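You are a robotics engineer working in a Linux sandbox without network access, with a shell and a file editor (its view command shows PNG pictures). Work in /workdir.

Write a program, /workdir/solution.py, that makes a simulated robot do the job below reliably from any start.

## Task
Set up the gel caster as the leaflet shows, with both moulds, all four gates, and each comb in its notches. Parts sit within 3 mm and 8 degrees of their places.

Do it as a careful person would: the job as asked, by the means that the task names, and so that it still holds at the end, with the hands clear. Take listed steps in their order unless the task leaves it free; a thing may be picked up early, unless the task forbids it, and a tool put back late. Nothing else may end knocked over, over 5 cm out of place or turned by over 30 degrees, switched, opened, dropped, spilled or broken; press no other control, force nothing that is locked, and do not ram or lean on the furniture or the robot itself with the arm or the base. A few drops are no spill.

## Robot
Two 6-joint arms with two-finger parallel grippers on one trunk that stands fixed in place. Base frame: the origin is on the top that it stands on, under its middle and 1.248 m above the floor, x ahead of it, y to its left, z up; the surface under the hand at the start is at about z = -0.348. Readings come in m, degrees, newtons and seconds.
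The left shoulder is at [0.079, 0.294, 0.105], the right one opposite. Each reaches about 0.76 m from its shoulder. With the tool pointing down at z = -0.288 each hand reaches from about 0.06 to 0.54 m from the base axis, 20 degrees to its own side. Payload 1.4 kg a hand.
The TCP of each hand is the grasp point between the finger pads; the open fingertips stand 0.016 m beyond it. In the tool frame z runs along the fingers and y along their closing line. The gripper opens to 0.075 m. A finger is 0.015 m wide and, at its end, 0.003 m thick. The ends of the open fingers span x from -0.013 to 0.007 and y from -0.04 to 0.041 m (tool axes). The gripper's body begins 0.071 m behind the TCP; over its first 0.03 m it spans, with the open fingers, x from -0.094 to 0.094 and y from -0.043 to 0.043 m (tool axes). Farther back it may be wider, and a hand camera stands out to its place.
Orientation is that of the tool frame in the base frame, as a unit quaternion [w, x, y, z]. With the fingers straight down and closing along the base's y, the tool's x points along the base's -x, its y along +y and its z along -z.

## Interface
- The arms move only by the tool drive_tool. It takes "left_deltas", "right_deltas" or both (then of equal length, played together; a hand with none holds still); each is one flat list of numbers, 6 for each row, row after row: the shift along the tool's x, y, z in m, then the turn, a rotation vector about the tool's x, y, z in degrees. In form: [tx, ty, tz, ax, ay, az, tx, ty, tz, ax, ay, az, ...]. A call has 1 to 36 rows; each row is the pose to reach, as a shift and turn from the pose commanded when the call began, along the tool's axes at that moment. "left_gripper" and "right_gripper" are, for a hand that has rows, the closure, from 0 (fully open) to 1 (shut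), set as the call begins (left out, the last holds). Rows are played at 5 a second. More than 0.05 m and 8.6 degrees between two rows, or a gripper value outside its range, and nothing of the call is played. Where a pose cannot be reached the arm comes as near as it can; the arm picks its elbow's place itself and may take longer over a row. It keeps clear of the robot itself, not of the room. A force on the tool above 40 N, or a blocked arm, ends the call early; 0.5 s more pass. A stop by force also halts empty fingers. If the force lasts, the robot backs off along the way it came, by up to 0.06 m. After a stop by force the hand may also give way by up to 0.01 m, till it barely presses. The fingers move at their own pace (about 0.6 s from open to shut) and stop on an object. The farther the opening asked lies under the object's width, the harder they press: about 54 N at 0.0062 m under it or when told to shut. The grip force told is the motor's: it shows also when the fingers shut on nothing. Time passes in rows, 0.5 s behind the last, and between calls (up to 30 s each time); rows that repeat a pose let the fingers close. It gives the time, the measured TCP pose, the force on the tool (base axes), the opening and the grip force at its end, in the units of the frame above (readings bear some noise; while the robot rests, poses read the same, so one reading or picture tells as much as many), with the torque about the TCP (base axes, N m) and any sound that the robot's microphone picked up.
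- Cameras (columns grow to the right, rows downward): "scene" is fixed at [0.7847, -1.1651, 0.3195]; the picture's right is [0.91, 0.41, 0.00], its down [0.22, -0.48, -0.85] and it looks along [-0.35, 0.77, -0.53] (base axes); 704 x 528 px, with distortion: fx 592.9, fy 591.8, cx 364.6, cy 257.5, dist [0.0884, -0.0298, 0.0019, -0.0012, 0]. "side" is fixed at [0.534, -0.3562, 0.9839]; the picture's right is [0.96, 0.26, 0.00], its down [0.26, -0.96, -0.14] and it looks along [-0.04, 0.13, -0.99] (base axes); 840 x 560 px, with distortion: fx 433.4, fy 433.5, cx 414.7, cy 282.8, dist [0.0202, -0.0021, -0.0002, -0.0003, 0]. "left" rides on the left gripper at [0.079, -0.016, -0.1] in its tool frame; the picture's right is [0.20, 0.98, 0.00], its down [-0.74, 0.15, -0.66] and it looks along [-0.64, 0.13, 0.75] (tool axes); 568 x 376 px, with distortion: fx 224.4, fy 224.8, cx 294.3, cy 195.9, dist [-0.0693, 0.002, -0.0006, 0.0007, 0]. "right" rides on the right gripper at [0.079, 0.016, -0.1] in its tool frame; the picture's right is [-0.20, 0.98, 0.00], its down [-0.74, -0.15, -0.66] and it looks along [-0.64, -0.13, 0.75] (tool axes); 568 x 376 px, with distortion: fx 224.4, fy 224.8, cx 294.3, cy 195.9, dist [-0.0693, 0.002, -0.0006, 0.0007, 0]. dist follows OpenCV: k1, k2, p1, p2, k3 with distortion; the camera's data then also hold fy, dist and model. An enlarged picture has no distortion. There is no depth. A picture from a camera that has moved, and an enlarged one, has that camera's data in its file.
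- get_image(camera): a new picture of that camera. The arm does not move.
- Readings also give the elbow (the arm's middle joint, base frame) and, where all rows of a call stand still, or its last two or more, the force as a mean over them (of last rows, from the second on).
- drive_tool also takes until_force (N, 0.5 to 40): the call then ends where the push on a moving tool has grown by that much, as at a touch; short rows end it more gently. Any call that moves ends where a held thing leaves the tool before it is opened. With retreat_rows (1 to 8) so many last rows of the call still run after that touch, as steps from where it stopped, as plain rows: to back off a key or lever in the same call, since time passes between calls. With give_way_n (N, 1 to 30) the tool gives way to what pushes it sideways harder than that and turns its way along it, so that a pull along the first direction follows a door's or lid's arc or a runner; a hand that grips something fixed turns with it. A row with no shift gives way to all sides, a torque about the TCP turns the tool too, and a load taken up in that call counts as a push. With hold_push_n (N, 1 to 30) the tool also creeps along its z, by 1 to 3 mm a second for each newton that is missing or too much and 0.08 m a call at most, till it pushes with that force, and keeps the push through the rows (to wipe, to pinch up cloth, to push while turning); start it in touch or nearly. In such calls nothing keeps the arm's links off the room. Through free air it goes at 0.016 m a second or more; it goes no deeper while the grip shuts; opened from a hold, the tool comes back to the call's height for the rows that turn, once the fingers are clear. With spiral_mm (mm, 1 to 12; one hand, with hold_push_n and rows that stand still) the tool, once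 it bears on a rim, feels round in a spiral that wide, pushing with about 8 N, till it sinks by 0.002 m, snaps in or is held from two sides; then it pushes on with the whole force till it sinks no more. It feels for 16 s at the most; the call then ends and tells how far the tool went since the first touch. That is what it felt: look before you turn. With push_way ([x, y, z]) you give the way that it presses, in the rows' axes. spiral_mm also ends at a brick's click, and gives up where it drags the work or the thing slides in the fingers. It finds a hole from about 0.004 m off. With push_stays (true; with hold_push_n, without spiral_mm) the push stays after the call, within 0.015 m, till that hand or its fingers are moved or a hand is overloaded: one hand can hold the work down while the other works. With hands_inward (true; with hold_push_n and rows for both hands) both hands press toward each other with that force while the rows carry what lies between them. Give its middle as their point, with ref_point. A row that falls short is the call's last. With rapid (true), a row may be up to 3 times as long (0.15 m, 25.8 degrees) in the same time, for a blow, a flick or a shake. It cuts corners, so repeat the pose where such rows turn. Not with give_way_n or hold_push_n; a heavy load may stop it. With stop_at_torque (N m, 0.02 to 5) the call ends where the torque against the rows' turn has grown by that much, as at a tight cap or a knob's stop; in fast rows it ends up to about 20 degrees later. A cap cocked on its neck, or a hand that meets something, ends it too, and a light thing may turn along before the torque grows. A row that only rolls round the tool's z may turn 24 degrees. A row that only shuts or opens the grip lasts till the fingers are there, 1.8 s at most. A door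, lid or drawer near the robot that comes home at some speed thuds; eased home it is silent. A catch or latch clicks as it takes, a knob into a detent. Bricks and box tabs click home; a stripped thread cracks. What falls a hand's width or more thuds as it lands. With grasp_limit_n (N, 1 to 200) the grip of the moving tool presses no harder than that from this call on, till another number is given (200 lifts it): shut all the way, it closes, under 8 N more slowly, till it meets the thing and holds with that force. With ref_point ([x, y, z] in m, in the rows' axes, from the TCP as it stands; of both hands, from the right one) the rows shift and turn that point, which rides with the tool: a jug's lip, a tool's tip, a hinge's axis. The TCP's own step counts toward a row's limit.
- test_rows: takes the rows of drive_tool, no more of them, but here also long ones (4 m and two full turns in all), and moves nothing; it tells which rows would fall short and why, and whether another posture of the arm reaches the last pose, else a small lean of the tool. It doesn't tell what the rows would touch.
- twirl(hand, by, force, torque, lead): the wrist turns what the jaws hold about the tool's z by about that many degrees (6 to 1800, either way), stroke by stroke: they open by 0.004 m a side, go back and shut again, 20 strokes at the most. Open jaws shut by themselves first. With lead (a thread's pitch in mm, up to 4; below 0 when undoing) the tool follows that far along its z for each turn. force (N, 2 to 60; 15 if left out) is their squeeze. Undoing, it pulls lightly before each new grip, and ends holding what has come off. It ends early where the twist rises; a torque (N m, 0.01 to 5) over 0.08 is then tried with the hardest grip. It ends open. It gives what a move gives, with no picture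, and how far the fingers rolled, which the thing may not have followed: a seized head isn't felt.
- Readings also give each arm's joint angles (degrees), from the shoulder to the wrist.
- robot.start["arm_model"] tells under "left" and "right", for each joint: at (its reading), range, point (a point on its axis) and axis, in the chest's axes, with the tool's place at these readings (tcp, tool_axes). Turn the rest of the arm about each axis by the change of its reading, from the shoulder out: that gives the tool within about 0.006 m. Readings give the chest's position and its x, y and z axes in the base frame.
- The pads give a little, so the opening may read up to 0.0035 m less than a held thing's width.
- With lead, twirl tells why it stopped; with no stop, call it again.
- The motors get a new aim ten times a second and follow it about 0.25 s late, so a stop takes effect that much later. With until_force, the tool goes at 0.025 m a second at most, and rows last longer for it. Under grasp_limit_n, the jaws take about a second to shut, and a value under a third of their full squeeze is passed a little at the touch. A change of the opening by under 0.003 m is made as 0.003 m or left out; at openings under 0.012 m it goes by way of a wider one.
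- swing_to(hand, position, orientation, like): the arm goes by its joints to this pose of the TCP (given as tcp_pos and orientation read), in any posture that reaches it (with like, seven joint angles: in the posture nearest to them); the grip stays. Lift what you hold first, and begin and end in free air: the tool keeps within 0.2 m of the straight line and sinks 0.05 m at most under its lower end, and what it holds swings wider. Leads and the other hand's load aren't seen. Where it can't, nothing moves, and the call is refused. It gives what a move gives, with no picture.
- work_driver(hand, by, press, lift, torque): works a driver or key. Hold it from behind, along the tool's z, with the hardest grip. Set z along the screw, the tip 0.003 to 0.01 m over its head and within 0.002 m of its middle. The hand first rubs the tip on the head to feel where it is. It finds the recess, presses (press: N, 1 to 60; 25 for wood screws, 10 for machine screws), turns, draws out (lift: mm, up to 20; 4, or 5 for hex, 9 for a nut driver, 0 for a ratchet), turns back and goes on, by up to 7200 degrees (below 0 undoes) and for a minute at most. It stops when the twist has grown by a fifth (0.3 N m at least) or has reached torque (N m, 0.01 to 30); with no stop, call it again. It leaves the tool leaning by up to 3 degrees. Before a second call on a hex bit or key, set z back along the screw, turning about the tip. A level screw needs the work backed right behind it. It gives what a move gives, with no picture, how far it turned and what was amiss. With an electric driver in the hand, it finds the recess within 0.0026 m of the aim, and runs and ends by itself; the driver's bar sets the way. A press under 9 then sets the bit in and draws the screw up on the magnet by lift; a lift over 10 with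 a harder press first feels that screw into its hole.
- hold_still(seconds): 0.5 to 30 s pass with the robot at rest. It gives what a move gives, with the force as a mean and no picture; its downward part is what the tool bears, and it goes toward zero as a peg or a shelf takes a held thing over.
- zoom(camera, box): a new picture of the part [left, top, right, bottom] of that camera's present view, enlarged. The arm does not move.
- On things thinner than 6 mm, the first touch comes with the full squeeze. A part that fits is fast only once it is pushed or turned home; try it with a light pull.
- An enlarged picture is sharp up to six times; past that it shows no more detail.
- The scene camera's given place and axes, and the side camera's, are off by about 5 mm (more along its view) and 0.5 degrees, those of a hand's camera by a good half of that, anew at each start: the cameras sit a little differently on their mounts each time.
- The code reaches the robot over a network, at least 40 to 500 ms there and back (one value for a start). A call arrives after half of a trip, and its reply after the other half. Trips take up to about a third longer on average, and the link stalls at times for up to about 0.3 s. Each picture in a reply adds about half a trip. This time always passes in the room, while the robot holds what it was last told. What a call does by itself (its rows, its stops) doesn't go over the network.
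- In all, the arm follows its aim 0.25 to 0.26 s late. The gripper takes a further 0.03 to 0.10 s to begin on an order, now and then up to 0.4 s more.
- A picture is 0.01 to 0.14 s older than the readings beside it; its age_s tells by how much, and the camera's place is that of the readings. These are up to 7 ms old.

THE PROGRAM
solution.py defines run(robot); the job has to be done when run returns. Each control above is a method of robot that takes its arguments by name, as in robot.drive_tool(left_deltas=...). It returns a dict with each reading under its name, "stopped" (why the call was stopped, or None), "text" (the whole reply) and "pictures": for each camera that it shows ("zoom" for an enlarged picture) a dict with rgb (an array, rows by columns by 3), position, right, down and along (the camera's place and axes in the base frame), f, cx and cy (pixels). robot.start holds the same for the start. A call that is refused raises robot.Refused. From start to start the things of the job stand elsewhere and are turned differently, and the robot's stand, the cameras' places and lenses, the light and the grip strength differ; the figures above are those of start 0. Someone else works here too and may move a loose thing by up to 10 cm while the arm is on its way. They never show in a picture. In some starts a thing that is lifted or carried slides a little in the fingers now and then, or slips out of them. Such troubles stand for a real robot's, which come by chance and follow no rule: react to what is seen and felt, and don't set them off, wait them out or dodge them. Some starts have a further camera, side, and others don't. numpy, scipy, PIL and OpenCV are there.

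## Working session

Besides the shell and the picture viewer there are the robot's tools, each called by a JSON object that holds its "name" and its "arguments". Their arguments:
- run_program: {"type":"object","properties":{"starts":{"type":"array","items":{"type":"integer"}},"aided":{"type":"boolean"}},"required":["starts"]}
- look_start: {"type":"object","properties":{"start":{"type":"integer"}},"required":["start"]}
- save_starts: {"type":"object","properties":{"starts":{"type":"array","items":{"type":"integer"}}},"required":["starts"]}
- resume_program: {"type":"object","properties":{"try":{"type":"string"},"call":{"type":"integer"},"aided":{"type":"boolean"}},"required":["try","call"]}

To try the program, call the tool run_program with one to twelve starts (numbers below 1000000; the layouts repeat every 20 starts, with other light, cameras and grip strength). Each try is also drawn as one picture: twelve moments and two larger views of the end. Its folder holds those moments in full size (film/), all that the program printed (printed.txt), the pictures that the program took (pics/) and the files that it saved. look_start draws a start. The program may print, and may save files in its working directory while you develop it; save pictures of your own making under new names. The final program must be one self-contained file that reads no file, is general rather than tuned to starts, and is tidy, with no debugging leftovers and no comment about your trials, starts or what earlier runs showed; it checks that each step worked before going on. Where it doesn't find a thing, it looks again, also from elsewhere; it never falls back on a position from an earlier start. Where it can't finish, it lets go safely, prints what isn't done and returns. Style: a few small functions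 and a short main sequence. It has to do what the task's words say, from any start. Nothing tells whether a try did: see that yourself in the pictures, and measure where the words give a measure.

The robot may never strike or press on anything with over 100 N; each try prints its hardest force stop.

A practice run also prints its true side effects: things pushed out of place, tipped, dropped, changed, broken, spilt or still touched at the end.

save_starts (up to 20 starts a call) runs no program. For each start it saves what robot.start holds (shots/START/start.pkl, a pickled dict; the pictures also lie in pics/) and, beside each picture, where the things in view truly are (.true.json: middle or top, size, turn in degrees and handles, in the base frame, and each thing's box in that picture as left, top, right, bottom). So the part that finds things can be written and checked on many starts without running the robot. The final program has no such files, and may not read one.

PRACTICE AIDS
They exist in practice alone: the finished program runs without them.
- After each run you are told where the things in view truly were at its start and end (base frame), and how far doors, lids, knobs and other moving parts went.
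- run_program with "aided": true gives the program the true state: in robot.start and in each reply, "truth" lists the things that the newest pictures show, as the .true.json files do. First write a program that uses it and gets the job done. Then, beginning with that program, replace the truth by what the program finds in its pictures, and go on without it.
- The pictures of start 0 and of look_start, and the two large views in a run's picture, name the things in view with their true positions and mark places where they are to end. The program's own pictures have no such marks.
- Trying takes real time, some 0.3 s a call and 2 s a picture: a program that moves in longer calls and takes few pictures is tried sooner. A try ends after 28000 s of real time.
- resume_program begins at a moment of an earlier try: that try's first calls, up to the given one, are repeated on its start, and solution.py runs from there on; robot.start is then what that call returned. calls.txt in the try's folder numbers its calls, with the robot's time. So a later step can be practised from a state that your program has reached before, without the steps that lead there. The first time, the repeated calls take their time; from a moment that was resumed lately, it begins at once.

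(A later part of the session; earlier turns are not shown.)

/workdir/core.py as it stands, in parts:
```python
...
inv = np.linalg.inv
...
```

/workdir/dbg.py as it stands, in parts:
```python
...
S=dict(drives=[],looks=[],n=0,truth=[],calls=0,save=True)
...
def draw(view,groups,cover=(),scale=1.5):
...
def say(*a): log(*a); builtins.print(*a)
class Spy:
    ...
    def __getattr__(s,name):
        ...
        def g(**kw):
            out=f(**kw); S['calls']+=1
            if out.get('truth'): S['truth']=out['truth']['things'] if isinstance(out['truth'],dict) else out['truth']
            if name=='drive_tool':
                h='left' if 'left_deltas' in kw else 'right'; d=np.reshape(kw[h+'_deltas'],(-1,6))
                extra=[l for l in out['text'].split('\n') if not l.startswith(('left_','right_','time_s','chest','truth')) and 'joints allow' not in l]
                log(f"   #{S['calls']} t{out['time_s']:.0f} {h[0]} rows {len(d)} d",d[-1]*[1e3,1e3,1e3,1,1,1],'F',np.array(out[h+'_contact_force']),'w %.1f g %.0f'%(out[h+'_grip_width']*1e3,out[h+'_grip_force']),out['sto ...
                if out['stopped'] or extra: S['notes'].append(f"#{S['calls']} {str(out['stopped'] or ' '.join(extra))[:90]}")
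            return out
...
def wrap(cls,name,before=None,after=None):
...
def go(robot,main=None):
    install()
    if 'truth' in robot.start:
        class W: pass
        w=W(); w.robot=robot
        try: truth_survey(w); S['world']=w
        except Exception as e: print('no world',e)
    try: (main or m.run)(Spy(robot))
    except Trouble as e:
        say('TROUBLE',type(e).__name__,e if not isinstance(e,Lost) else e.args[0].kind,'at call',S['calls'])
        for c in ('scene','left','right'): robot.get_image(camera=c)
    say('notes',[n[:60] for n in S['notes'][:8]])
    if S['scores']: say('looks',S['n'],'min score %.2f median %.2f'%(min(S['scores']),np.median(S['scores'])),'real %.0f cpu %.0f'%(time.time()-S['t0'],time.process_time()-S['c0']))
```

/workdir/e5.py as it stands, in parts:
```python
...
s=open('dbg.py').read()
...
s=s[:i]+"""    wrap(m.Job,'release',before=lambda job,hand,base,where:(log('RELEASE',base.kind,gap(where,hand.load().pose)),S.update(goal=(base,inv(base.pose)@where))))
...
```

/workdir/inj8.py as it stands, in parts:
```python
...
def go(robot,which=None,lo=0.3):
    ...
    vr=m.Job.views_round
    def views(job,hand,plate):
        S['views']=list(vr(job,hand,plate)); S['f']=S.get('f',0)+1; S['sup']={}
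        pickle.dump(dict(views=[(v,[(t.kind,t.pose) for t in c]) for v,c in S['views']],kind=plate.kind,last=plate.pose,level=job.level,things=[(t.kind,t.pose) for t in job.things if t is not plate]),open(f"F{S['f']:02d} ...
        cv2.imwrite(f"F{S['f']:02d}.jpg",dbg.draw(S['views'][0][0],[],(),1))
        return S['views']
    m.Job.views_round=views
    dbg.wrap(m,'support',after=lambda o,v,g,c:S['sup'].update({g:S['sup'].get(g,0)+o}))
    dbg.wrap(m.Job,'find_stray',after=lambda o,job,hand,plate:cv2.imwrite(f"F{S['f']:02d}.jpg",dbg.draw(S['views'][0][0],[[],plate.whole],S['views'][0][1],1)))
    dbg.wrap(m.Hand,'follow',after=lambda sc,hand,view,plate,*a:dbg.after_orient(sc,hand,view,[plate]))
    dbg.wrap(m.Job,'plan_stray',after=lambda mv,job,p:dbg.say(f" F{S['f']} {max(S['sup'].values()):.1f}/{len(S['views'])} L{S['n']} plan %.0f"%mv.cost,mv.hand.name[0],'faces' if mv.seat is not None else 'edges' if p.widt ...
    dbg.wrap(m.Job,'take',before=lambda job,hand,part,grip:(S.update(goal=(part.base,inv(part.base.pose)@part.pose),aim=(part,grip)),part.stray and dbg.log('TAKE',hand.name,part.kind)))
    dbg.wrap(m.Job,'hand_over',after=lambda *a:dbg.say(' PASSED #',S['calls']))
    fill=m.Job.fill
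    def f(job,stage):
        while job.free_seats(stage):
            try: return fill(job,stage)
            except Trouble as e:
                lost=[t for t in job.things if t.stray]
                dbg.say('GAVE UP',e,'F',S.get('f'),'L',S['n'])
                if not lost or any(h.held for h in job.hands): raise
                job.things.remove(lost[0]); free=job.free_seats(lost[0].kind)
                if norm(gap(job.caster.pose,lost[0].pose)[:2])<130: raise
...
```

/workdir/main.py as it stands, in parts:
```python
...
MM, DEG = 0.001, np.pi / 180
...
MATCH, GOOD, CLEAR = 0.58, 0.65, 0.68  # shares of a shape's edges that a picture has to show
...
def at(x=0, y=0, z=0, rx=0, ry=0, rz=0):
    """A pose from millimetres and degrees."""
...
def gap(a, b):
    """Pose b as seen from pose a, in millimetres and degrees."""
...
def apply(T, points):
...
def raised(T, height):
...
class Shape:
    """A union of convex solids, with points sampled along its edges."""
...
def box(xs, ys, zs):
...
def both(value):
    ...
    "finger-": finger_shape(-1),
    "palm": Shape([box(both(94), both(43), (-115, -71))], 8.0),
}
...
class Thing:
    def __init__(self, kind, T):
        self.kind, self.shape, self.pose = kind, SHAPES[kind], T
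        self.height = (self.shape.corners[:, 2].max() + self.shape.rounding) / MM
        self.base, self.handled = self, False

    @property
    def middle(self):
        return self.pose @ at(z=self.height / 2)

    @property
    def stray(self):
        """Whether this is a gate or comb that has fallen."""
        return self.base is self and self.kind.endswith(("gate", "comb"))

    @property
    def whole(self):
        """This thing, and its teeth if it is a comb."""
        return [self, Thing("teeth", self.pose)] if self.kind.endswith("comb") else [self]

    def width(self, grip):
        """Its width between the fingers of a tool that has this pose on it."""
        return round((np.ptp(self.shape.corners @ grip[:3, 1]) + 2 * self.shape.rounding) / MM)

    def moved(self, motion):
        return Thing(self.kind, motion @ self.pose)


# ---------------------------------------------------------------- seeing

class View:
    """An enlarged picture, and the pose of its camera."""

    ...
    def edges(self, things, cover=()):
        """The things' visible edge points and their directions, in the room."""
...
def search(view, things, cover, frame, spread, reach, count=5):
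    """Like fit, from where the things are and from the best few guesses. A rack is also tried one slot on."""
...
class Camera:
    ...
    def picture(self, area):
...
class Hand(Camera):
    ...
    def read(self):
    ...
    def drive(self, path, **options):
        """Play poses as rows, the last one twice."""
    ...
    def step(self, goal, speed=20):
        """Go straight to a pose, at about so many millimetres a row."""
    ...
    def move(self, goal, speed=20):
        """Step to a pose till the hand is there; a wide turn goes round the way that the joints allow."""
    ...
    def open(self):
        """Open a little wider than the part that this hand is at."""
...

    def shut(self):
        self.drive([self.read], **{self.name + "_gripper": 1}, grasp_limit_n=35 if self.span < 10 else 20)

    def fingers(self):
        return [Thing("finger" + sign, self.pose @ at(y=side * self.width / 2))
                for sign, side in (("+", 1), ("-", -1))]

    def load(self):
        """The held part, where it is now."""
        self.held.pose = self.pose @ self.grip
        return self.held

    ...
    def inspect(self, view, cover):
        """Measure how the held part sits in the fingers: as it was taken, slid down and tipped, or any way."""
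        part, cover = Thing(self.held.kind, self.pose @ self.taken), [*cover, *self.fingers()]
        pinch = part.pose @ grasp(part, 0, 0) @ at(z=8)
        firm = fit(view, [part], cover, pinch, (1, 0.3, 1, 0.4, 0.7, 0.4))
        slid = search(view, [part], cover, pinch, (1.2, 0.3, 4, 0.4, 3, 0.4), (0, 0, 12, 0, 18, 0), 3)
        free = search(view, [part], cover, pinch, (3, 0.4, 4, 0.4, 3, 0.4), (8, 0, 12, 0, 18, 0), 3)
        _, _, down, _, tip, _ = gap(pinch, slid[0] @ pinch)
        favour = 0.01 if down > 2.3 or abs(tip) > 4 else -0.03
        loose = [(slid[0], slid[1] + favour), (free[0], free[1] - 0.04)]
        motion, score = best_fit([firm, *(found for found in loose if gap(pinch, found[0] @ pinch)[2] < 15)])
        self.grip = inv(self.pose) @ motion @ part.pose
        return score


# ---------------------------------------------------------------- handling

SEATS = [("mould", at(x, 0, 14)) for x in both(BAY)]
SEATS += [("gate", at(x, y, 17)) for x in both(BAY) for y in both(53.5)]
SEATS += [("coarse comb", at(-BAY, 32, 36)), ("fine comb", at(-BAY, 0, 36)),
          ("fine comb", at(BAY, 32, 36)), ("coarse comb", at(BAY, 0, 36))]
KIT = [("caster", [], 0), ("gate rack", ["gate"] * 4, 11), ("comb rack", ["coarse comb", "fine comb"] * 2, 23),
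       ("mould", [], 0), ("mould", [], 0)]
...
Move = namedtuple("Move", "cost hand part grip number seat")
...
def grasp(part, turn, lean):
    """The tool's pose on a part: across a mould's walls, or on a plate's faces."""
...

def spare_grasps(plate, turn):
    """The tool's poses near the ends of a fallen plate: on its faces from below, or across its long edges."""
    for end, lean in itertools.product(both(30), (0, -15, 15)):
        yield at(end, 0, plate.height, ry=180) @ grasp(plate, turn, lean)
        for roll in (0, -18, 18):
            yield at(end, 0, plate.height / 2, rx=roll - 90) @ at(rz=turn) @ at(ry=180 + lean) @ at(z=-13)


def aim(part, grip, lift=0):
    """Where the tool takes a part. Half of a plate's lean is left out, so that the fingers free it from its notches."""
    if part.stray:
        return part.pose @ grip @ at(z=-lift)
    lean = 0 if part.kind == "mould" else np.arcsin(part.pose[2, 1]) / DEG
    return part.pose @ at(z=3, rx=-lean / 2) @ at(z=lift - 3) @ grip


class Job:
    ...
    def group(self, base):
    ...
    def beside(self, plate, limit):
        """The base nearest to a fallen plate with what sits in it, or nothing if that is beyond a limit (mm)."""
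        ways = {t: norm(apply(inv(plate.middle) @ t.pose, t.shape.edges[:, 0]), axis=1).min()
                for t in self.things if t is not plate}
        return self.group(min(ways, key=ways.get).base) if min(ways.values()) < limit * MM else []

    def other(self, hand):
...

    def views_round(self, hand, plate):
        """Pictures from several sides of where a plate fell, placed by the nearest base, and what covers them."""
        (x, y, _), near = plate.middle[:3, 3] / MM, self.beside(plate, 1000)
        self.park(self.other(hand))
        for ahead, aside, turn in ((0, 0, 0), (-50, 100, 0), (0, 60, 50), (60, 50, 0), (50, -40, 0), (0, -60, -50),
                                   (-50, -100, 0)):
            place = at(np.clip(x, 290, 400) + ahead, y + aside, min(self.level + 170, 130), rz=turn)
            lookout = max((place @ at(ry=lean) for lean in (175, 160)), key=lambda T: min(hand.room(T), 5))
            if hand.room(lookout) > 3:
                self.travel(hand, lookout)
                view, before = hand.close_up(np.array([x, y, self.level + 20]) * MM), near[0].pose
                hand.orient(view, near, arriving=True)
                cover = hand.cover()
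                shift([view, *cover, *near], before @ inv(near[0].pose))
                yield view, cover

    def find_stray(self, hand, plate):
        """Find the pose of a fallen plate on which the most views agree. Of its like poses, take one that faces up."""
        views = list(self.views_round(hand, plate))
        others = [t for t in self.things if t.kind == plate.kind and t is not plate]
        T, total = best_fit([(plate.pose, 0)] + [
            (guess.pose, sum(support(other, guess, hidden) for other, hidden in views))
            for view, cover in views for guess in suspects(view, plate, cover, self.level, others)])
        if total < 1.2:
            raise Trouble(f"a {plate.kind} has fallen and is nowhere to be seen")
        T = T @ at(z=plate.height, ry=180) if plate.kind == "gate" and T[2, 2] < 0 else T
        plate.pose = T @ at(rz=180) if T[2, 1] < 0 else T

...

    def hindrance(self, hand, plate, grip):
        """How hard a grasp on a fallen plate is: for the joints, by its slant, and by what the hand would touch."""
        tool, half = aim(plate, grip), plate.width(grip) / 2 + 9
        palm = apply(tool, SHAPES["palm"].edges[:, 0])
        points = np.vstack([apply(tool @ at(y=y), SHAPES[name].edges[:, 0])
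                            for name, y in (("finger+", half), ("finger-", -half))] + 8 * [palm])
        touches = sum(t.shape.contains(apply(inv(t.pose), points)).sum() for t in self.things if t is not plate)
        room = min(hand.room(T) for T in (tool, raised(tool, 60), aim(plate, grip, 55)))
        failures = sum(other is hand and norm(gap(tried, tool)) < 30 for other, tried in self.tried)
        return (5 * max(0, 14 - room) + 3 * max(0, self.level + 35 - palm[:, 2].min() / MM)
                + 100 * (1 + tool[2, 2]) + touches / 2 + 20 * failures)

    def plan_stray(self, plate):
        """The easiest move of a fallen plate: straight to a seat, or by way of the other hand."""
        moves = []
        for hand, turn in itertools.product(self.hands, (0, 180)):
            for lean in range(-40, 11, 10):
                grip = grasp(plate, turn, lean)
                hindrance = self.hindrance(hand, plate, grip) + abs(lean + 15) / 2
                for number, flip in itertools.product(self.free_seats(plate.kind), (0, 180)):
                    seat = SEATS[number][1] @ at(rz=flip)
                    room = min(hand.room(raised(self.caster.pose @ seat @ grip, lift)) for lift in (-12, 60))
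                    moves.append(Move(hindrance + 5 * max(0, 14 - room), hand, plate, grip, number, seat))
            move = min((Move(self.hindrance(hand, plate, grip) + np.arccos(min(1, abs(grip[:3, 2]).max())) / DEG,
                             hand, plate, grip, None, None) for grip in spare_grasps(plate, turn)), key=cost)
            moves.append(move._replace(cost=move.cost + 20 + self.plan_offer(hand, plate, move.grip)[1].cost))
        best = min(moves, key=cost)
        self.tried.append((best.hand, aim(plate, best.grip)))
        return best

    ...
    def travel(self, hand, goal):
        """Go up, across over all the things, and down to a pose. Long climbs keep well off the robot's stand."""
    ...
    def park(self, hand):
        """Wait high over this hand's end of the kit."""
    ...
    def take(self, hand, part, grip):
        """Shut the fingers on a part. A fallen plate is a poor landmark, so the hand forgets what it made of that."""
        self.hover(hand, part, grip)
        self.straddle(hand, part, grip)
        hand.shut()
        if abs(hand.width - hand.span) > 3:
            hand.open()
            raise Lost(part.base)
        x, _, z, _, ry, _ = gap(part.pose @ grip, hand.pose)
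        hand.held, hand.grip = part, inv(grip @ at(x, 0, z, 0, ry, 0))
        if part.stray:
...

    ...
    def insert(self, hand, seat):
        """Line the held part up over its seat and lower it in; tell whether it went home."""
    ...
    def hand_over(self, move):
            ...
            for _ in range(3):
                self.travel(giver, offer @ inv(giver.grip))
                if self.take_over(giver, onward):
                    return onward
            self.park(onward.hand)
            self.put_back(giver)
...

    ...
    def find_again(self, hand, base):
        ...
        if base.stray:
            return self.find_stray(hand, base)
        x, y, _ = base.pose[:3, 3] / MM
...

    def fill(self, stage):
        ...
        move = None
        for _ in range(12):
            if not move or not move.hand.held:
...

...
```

View /workdir/v/a.png

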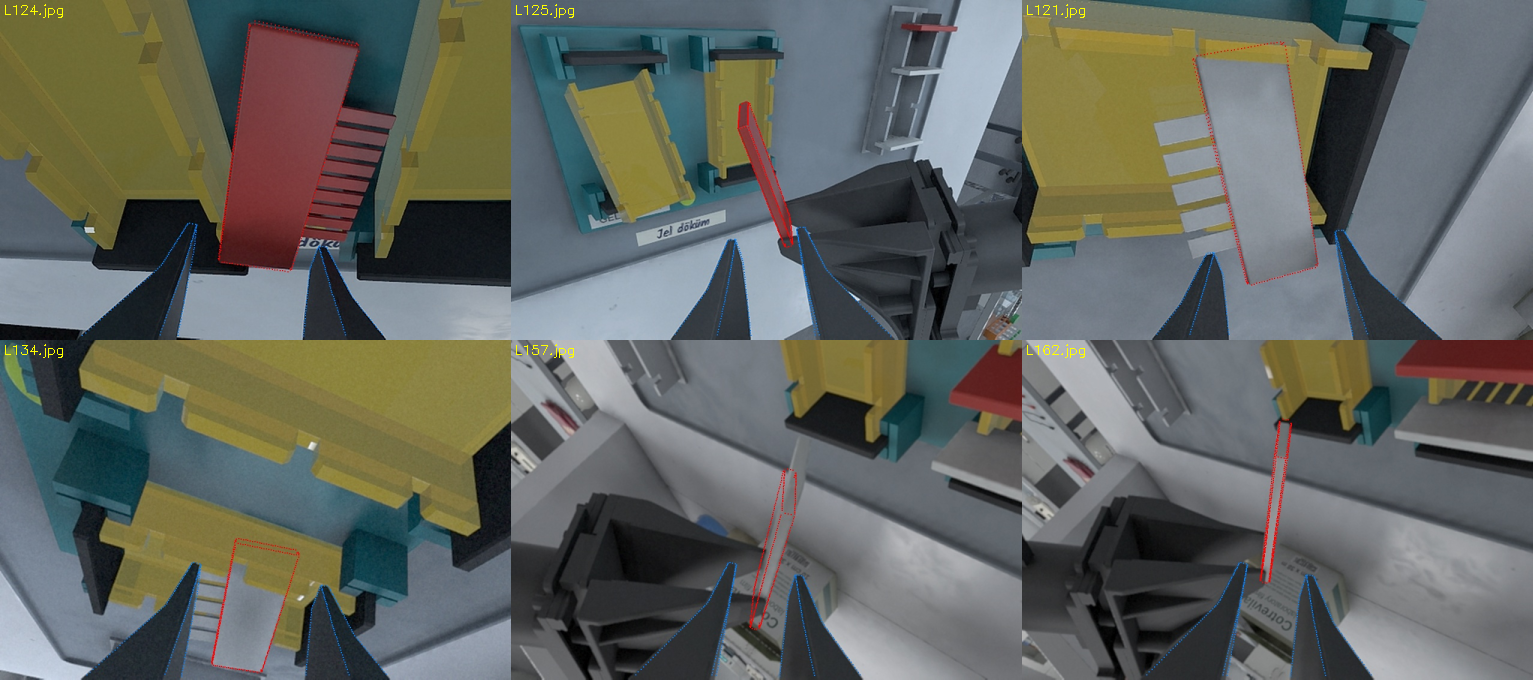

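```bash
cd /workdir && grep -A9 "^   #386 t" runs/040_start704/log.txt | cut -c1-150; python - <<'EOF'
import pickle,main as m
from main import *
f=pickle.load(open('runs/040_start704/F04.pkl','rb')); print(len(f['views']), f['last'][:3,3])
EOF
```

```text
   #386 t787 l rows 9 d [-1.5 2.2 27.7 -0.4 -1.6 0.7] F [1.2 2.9 12.0] w 46.2 g 0 stopped in row 3 (left hand): the force on the tool passed its limit
FIND coarse comb
   #387 t788 l rows 3 d [-12.9 -1.0 -25.7 -0.0 0.0 0.0] F [-1.4 2.7 -0.4] w 46.2 g 0  stops so far: 1, the hardest at 46 N
   #388 t793 l rows 20 d [36.5 -37.9 -61.4 -35.8 3.3 -74.5] F [-0.2 3.8 -1.4] w 46.2 g 0  stops so far: 1, the hardest at 46 N
 L135 #389 l caster sc 0.71 corr [-5.7 -0.4 2.6] base [297.3 -94.8 -90.8] hand [24.9 -43.9 -104.5 -35.7 6.8 -74.9]
GAVE UP a coarse comb has fallen and is nowhere to be seen F 4 L 135
   #390 t809 l rows 13 d [-65.5 290.6 -4.2 0.7 18.3 -0.6] F [-1.4 0.9 -1.5] w 46.2 g 0  stops so far: 1, the hardest at 46 N
notes ['#123 find gate', '#336 find coarse comb', '#361 stopped in row 5 (right hand): the held thing left the ', '#361 find coarse comb', '#386 stopp
looks 135 min score 0.63 median 0.76 real 1333 cpu 395
1 [ 0.29585495 -0.16626441  0.04144555]
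```

```bash
cd /workdir && cp main.py main_r3.py && cat > ed.py <<'EOF'
class Ed:
    def __init__(s,f): s.s=open(f).read()
    def rep(s,a,b,n=1):
        assert s.s.count(a)==n,(s.s.count(a),a)
        s.s=s.s.replace(a,b)
    def between(s,a,b,new):
        assert s.s.count(a)==1,(s.s.count(a),a)
        i=s.s.index(a); j=s.s.index(b,i); s.s=s.s[:i]+new+s.s[j:]
    def save(s,f): open(f,'w').write(s.s)
EOF
cat > e56.py <<'EOF'
from ed import Ed
e=Ed('main_r3.py'); rep,between=e.rep,e.between
rep('Shape([box(both(94), both(43), (-115, -71))], 8.0)','Shape([box((-94, 120), both(45), (-140, -62))], 8.0)')
rep('''    def width(self, grip):
''','''    @property
    def points(self):
        return apply(self.pose, self.shape.edges[:, 0])

    def contains(self, points):
        return self.shape.contains(apply(inv(self.pose), points))

    def width(self, grip):
''')
rep('''        return Thing(self.kind, motion @ self.pose)

''','''        return Thing(self.kind, motion @ self.pose)


def jaws(tool, opening):
    return [Thing("finger" + sign, tool @ at(y=side * opening / 2)) for sign, side in (("+", 1), ("-", -1))]

''')
between('''        return [Thing("finger" + sign, self.pose''','''
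    def load(''','''        return jaws(self.pose, self.width)
''')
between("        ways = {t: norm(apply","        return self.group(min(ways",'''        ways = {t: norm(t.points - plate.middle[:3, 3], axis=1).min() for t in self.things if t is not plate}
''')
between("    def hindrance(","    def plan_stray(",'''    def hindrance(self, hand, plate, grip):
        """How hard a grasp on a fallen plate is: for the joints, by its slant, by what is in the way, by failures."""
        tool, others = aim(plate, grip), [t for t in self.things if t is not plate]
        palm = Thing("palm", tool)
        fingers = np.vstack([t.points for more in (0, 9, 18) for t in jaws(tool, plate.width(grip) + more)])
        touches = sum(t.contains(fingers).sum() + 5 * palm.contains(t.points).sum() for t in others)
        touches += (fingers[:, 2] / MM < self.level - 4).sum() + 30 * (palm.points[:, 2] / MM < self.level + 20).sum()
        room = min(hand.room(T) for T in (tool, raised(tool, 60), aim(plate, grip, 55)))
        failures = sum(other is hand and norm(gap(tried, tool)) < 30 for other, tried in self.tried)
        return 5 * max(0, 14 - room) + 100 * (1 + tool[2, 2]) + touches / 3 + 20 * failures

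''')
between("def spare_grasps(","def aim(",'''def spare_grasps(plate, turn):
    """Grasps near a fallen plate's ends, on its faces from below or across its long edges, and how poor each is."""
    for end, lean in itertools.product(both(30), (0, -15, 15)):
        yield at(end, 0, plate.height, ry=180) @ grasp(plate, turn, lean), 20 + abs(lean)
        for roll, short in itertools.product((0, -18, 18), (7, 10, 13)):
            across = at(end, 0, plate.height / 2, rx=roll - 90) @ at(rz=turn)
            yield across @ at(ry=180 + lean) @ at(z=-short), 2 * short + np.hypot(lean / 2, roll)


''')
between("            move = min((Move(self.hindrance","            moves.append(move._replace",'''            move = min((Move(self.hindrance(hand, plate, grip) + poor, hand, plate, grip, None, None)
                        for grip, poor in spare_grasps(plate, turn)), key=cost)
''')
rep("move.cost + 20 + self.plan_offer","move.cost + self.plan_offer")
between("    def shut(self):","    def fingers(",'''    def shut(self):
        """Shut the fingers, again if a stop has halted them; tell whether they press on the part."""
        for _ in range(2):
            self.drive([self.read], **{self.name + "_gripper": 1}, grasp_limit_n=35 if self.span < 10 else 25)
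            if self.reply[self.name + "_grip_force"] > 5:
                return abs(self.width - self.span) < 3
        return False

''')
rep('''        hand.shut()
        if abs(hand.width - hand.span) > 3:
''','''        if not hand.shut():
''')
rep('''        self.grip = inv(self.pose) @ motion @ part.pose
        return score
''','''        self.grip = inv(self.pose) @ motion @ part.pose
        return score

    def gauge_swing(self):
        """Measure how a plate that is held near one end has swung in the fingers."""
        view, plate = self.picture(self.AHEAD), self.load()
        motion, score = search(view, plate.whole, self.fingers(), self.pose @ at(z=10), (2, 0.5, 2, 3, 5, 2),
                               (4, 0, 4, 10, 30, 0))
        if score > GOOD:
            self.grip = inv(self.pose) @ motion @ plate.pose
''')
rep('''                self.travel(giver, offer @ inv(giver.grip))
''','''                self.travel(giver, offer @ inv(giver.grip))
                giver.gauge_swing()
                giver.step(offer @ inv(giver.grip))
''')
rep('''    def views_round(self, hand, plate):''','''    def views_round(self, plate):''')
rep('''        self.park(self.other(hand))
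        for ahead, aside, turn''','''        hand = self.hands[int(y < 0)]
        hand.pose = hand.read
        self.park(self.other(hand))
        for ahead, aside, turn''')
rep("def find_stray(self, hand, plate):","def find_stray(self, plate):")
rep("self.views_round(hand, plate)","self.views_round(plate)")
rep("self.find_stray(hand, base)","self.find_stray(base)")
rep("for _ in range(12):","for _ in range(16):")
e.save('main.py')
e=Ed('inj8.py')
if 'gauge' not in e.s:
    e.rep("def views(job,hand,plate)","def views(job,plate)"); e.rep("vr(job,hand,plate)","vr(job,plate)"); e.rep("lambda o,job,hand,plate:","lambda o,job,plate:")
    e.rep("    fill=m.Job.fill\n","""    dbg.wrap(m.Hand,'gauge_swing',after=lambda o,h:(dbg.say('  swing %.2f'%S['sc'][-1],gap(inv(h.taken)@at(z=10),inv(h.grip)@at(z=10)).round().astype(int)),cv2.imwrite(f"L{S['n']:03d}_sw.jpg",dbg.draw(S['view'],[[],h.load().whole],h.fingers()))))
    fill=m.Job.fill
""")
    e.save('inj8.py')
e=Ed('dbg.py')
if 'stops so far' not in e.s:
    e.rep("('left_','right_','time_s','chest','truth')","('left_','right_','time_s','chest','truth','stops so far')")
    e.rep("say('notes',[n[:60] for n in S['notes'][:8]])","say('notes',[n.replace('stopped in row','')[:50] for n in S['notes'] if 'find' not in n and 'refined' not in n][:6])"); e.save('dbg.py')
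EOF
python e56.py && OMP_NUM_THREADS=1 python t68.py | awk '{printf "%s %s ", $1,$3; for(i=4;i<=NF;i++) if($i=="cost") printf "%s %s %s| ", $(i+1), $(i+2), $NF}'; grep -h " rows 2 d .* g [1-9]" runs/03[1-4]*/log.txt | sed 's/.* g //' | awk '{print $1}' | sort -n | uniq -c | head -12 | tr '\n' ';'
```

```text
7201 90 35 edges 10s| 7202 68 53 edges 9s| 7203 45 13 faces 12s| 7221 63 93 edges 9s| 7222 90 87 under 13s| 7223 48 12 faces 13s| 7241 90 59 edges 12s| 7242 85 55 edges 8s| 7243 33 23 faces 11s| 7261 84 50 edges 8s| 7262 156 59 under 10s| 7263 90 35 edges 10s| 7281 86 174 edges 12s| 7282 180 30 under 11s| 7283 180 30 under 16s| 7291 119 30 faces 16s| 7292 0 11 faces 14s| 7293 134 42 edges 8s| 7301 90 69 edges 10s| 7302 90 26 edges 8s| 7303 0 4 faces 11s| 7311 1 4 faces 11s| 7312 37 23 faces 10s| 7313 0 4 faces 10s| 7321 89 49 edges 7s| 7322 90 102 faces 7s| 7323 90 23 edges 6s| 7331 90 29 edges 6s| 7332 129 81 under 7s| 7333 46 11 faces 7s|       1 1;      2 4;      4 9;      8 10;      6 11;      1 15;      9 16;     16 17;      6 18;      2 20;      2 24;      3 30;
```

```bash
cd /workdir && python - <<'EOF'
from ed import Ed
e=Ed('main.py')
e.rep('''        palm = Thing("palm", tool)
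''','''        palm, floor = Thing("palm", tool), min(plate.points[:, 2].min(), (self.level + 8) * MM) - 1.5 * MM
''')
e.rep("(fingers[:, 2] / MM < self.level - 4).sum() + 30 * (palm.points[:, 2] / MM < self.level + 20).sum()","(fingers[:, 2] < floor).sum() + 30 * (palm.points[:, 2] < floor + 15 * MM).sum()")
e.save('main.py')
EOF
OMP_NUM_THREADS=1 python t68.py | awk '{printf "%s ", $1; for(i=4;i<=NF;i++) if($i=="cost") printf "%s %s| ", $(i+1), $(i+2)}'
cat > solution.py <<'EOF'
import sys; sys.path.insert(0,'/workdir')
import inj8
def run(robot): inj8.go(robot,lo=0.1)
EOF
```

```text
7201 35 edges| 7202 53 edges| 7203 13 faces| 7221 112 edges| 7222 87 under| 7223 12 faces| 7241 40 edges| 7242 61 edges| 7243 23 faces| 7261 50 edges| 7262 59 under| 7263 35 edges| 7281 174 edges| 7282 30 under| 7283 30 under| 7291 30 faces| 7292 11 faces| 7293 42 edges| 7301 36 edges| 7302 35 edges| 7303 4 faces| 7311 4 faces| 7312 23 faces| 7313 4 faces| 7321 52 edges| 7322 102 faces| 7323 35 edges| 7331 29 edges| 7332 81 under| 7333 11 faces| 
```

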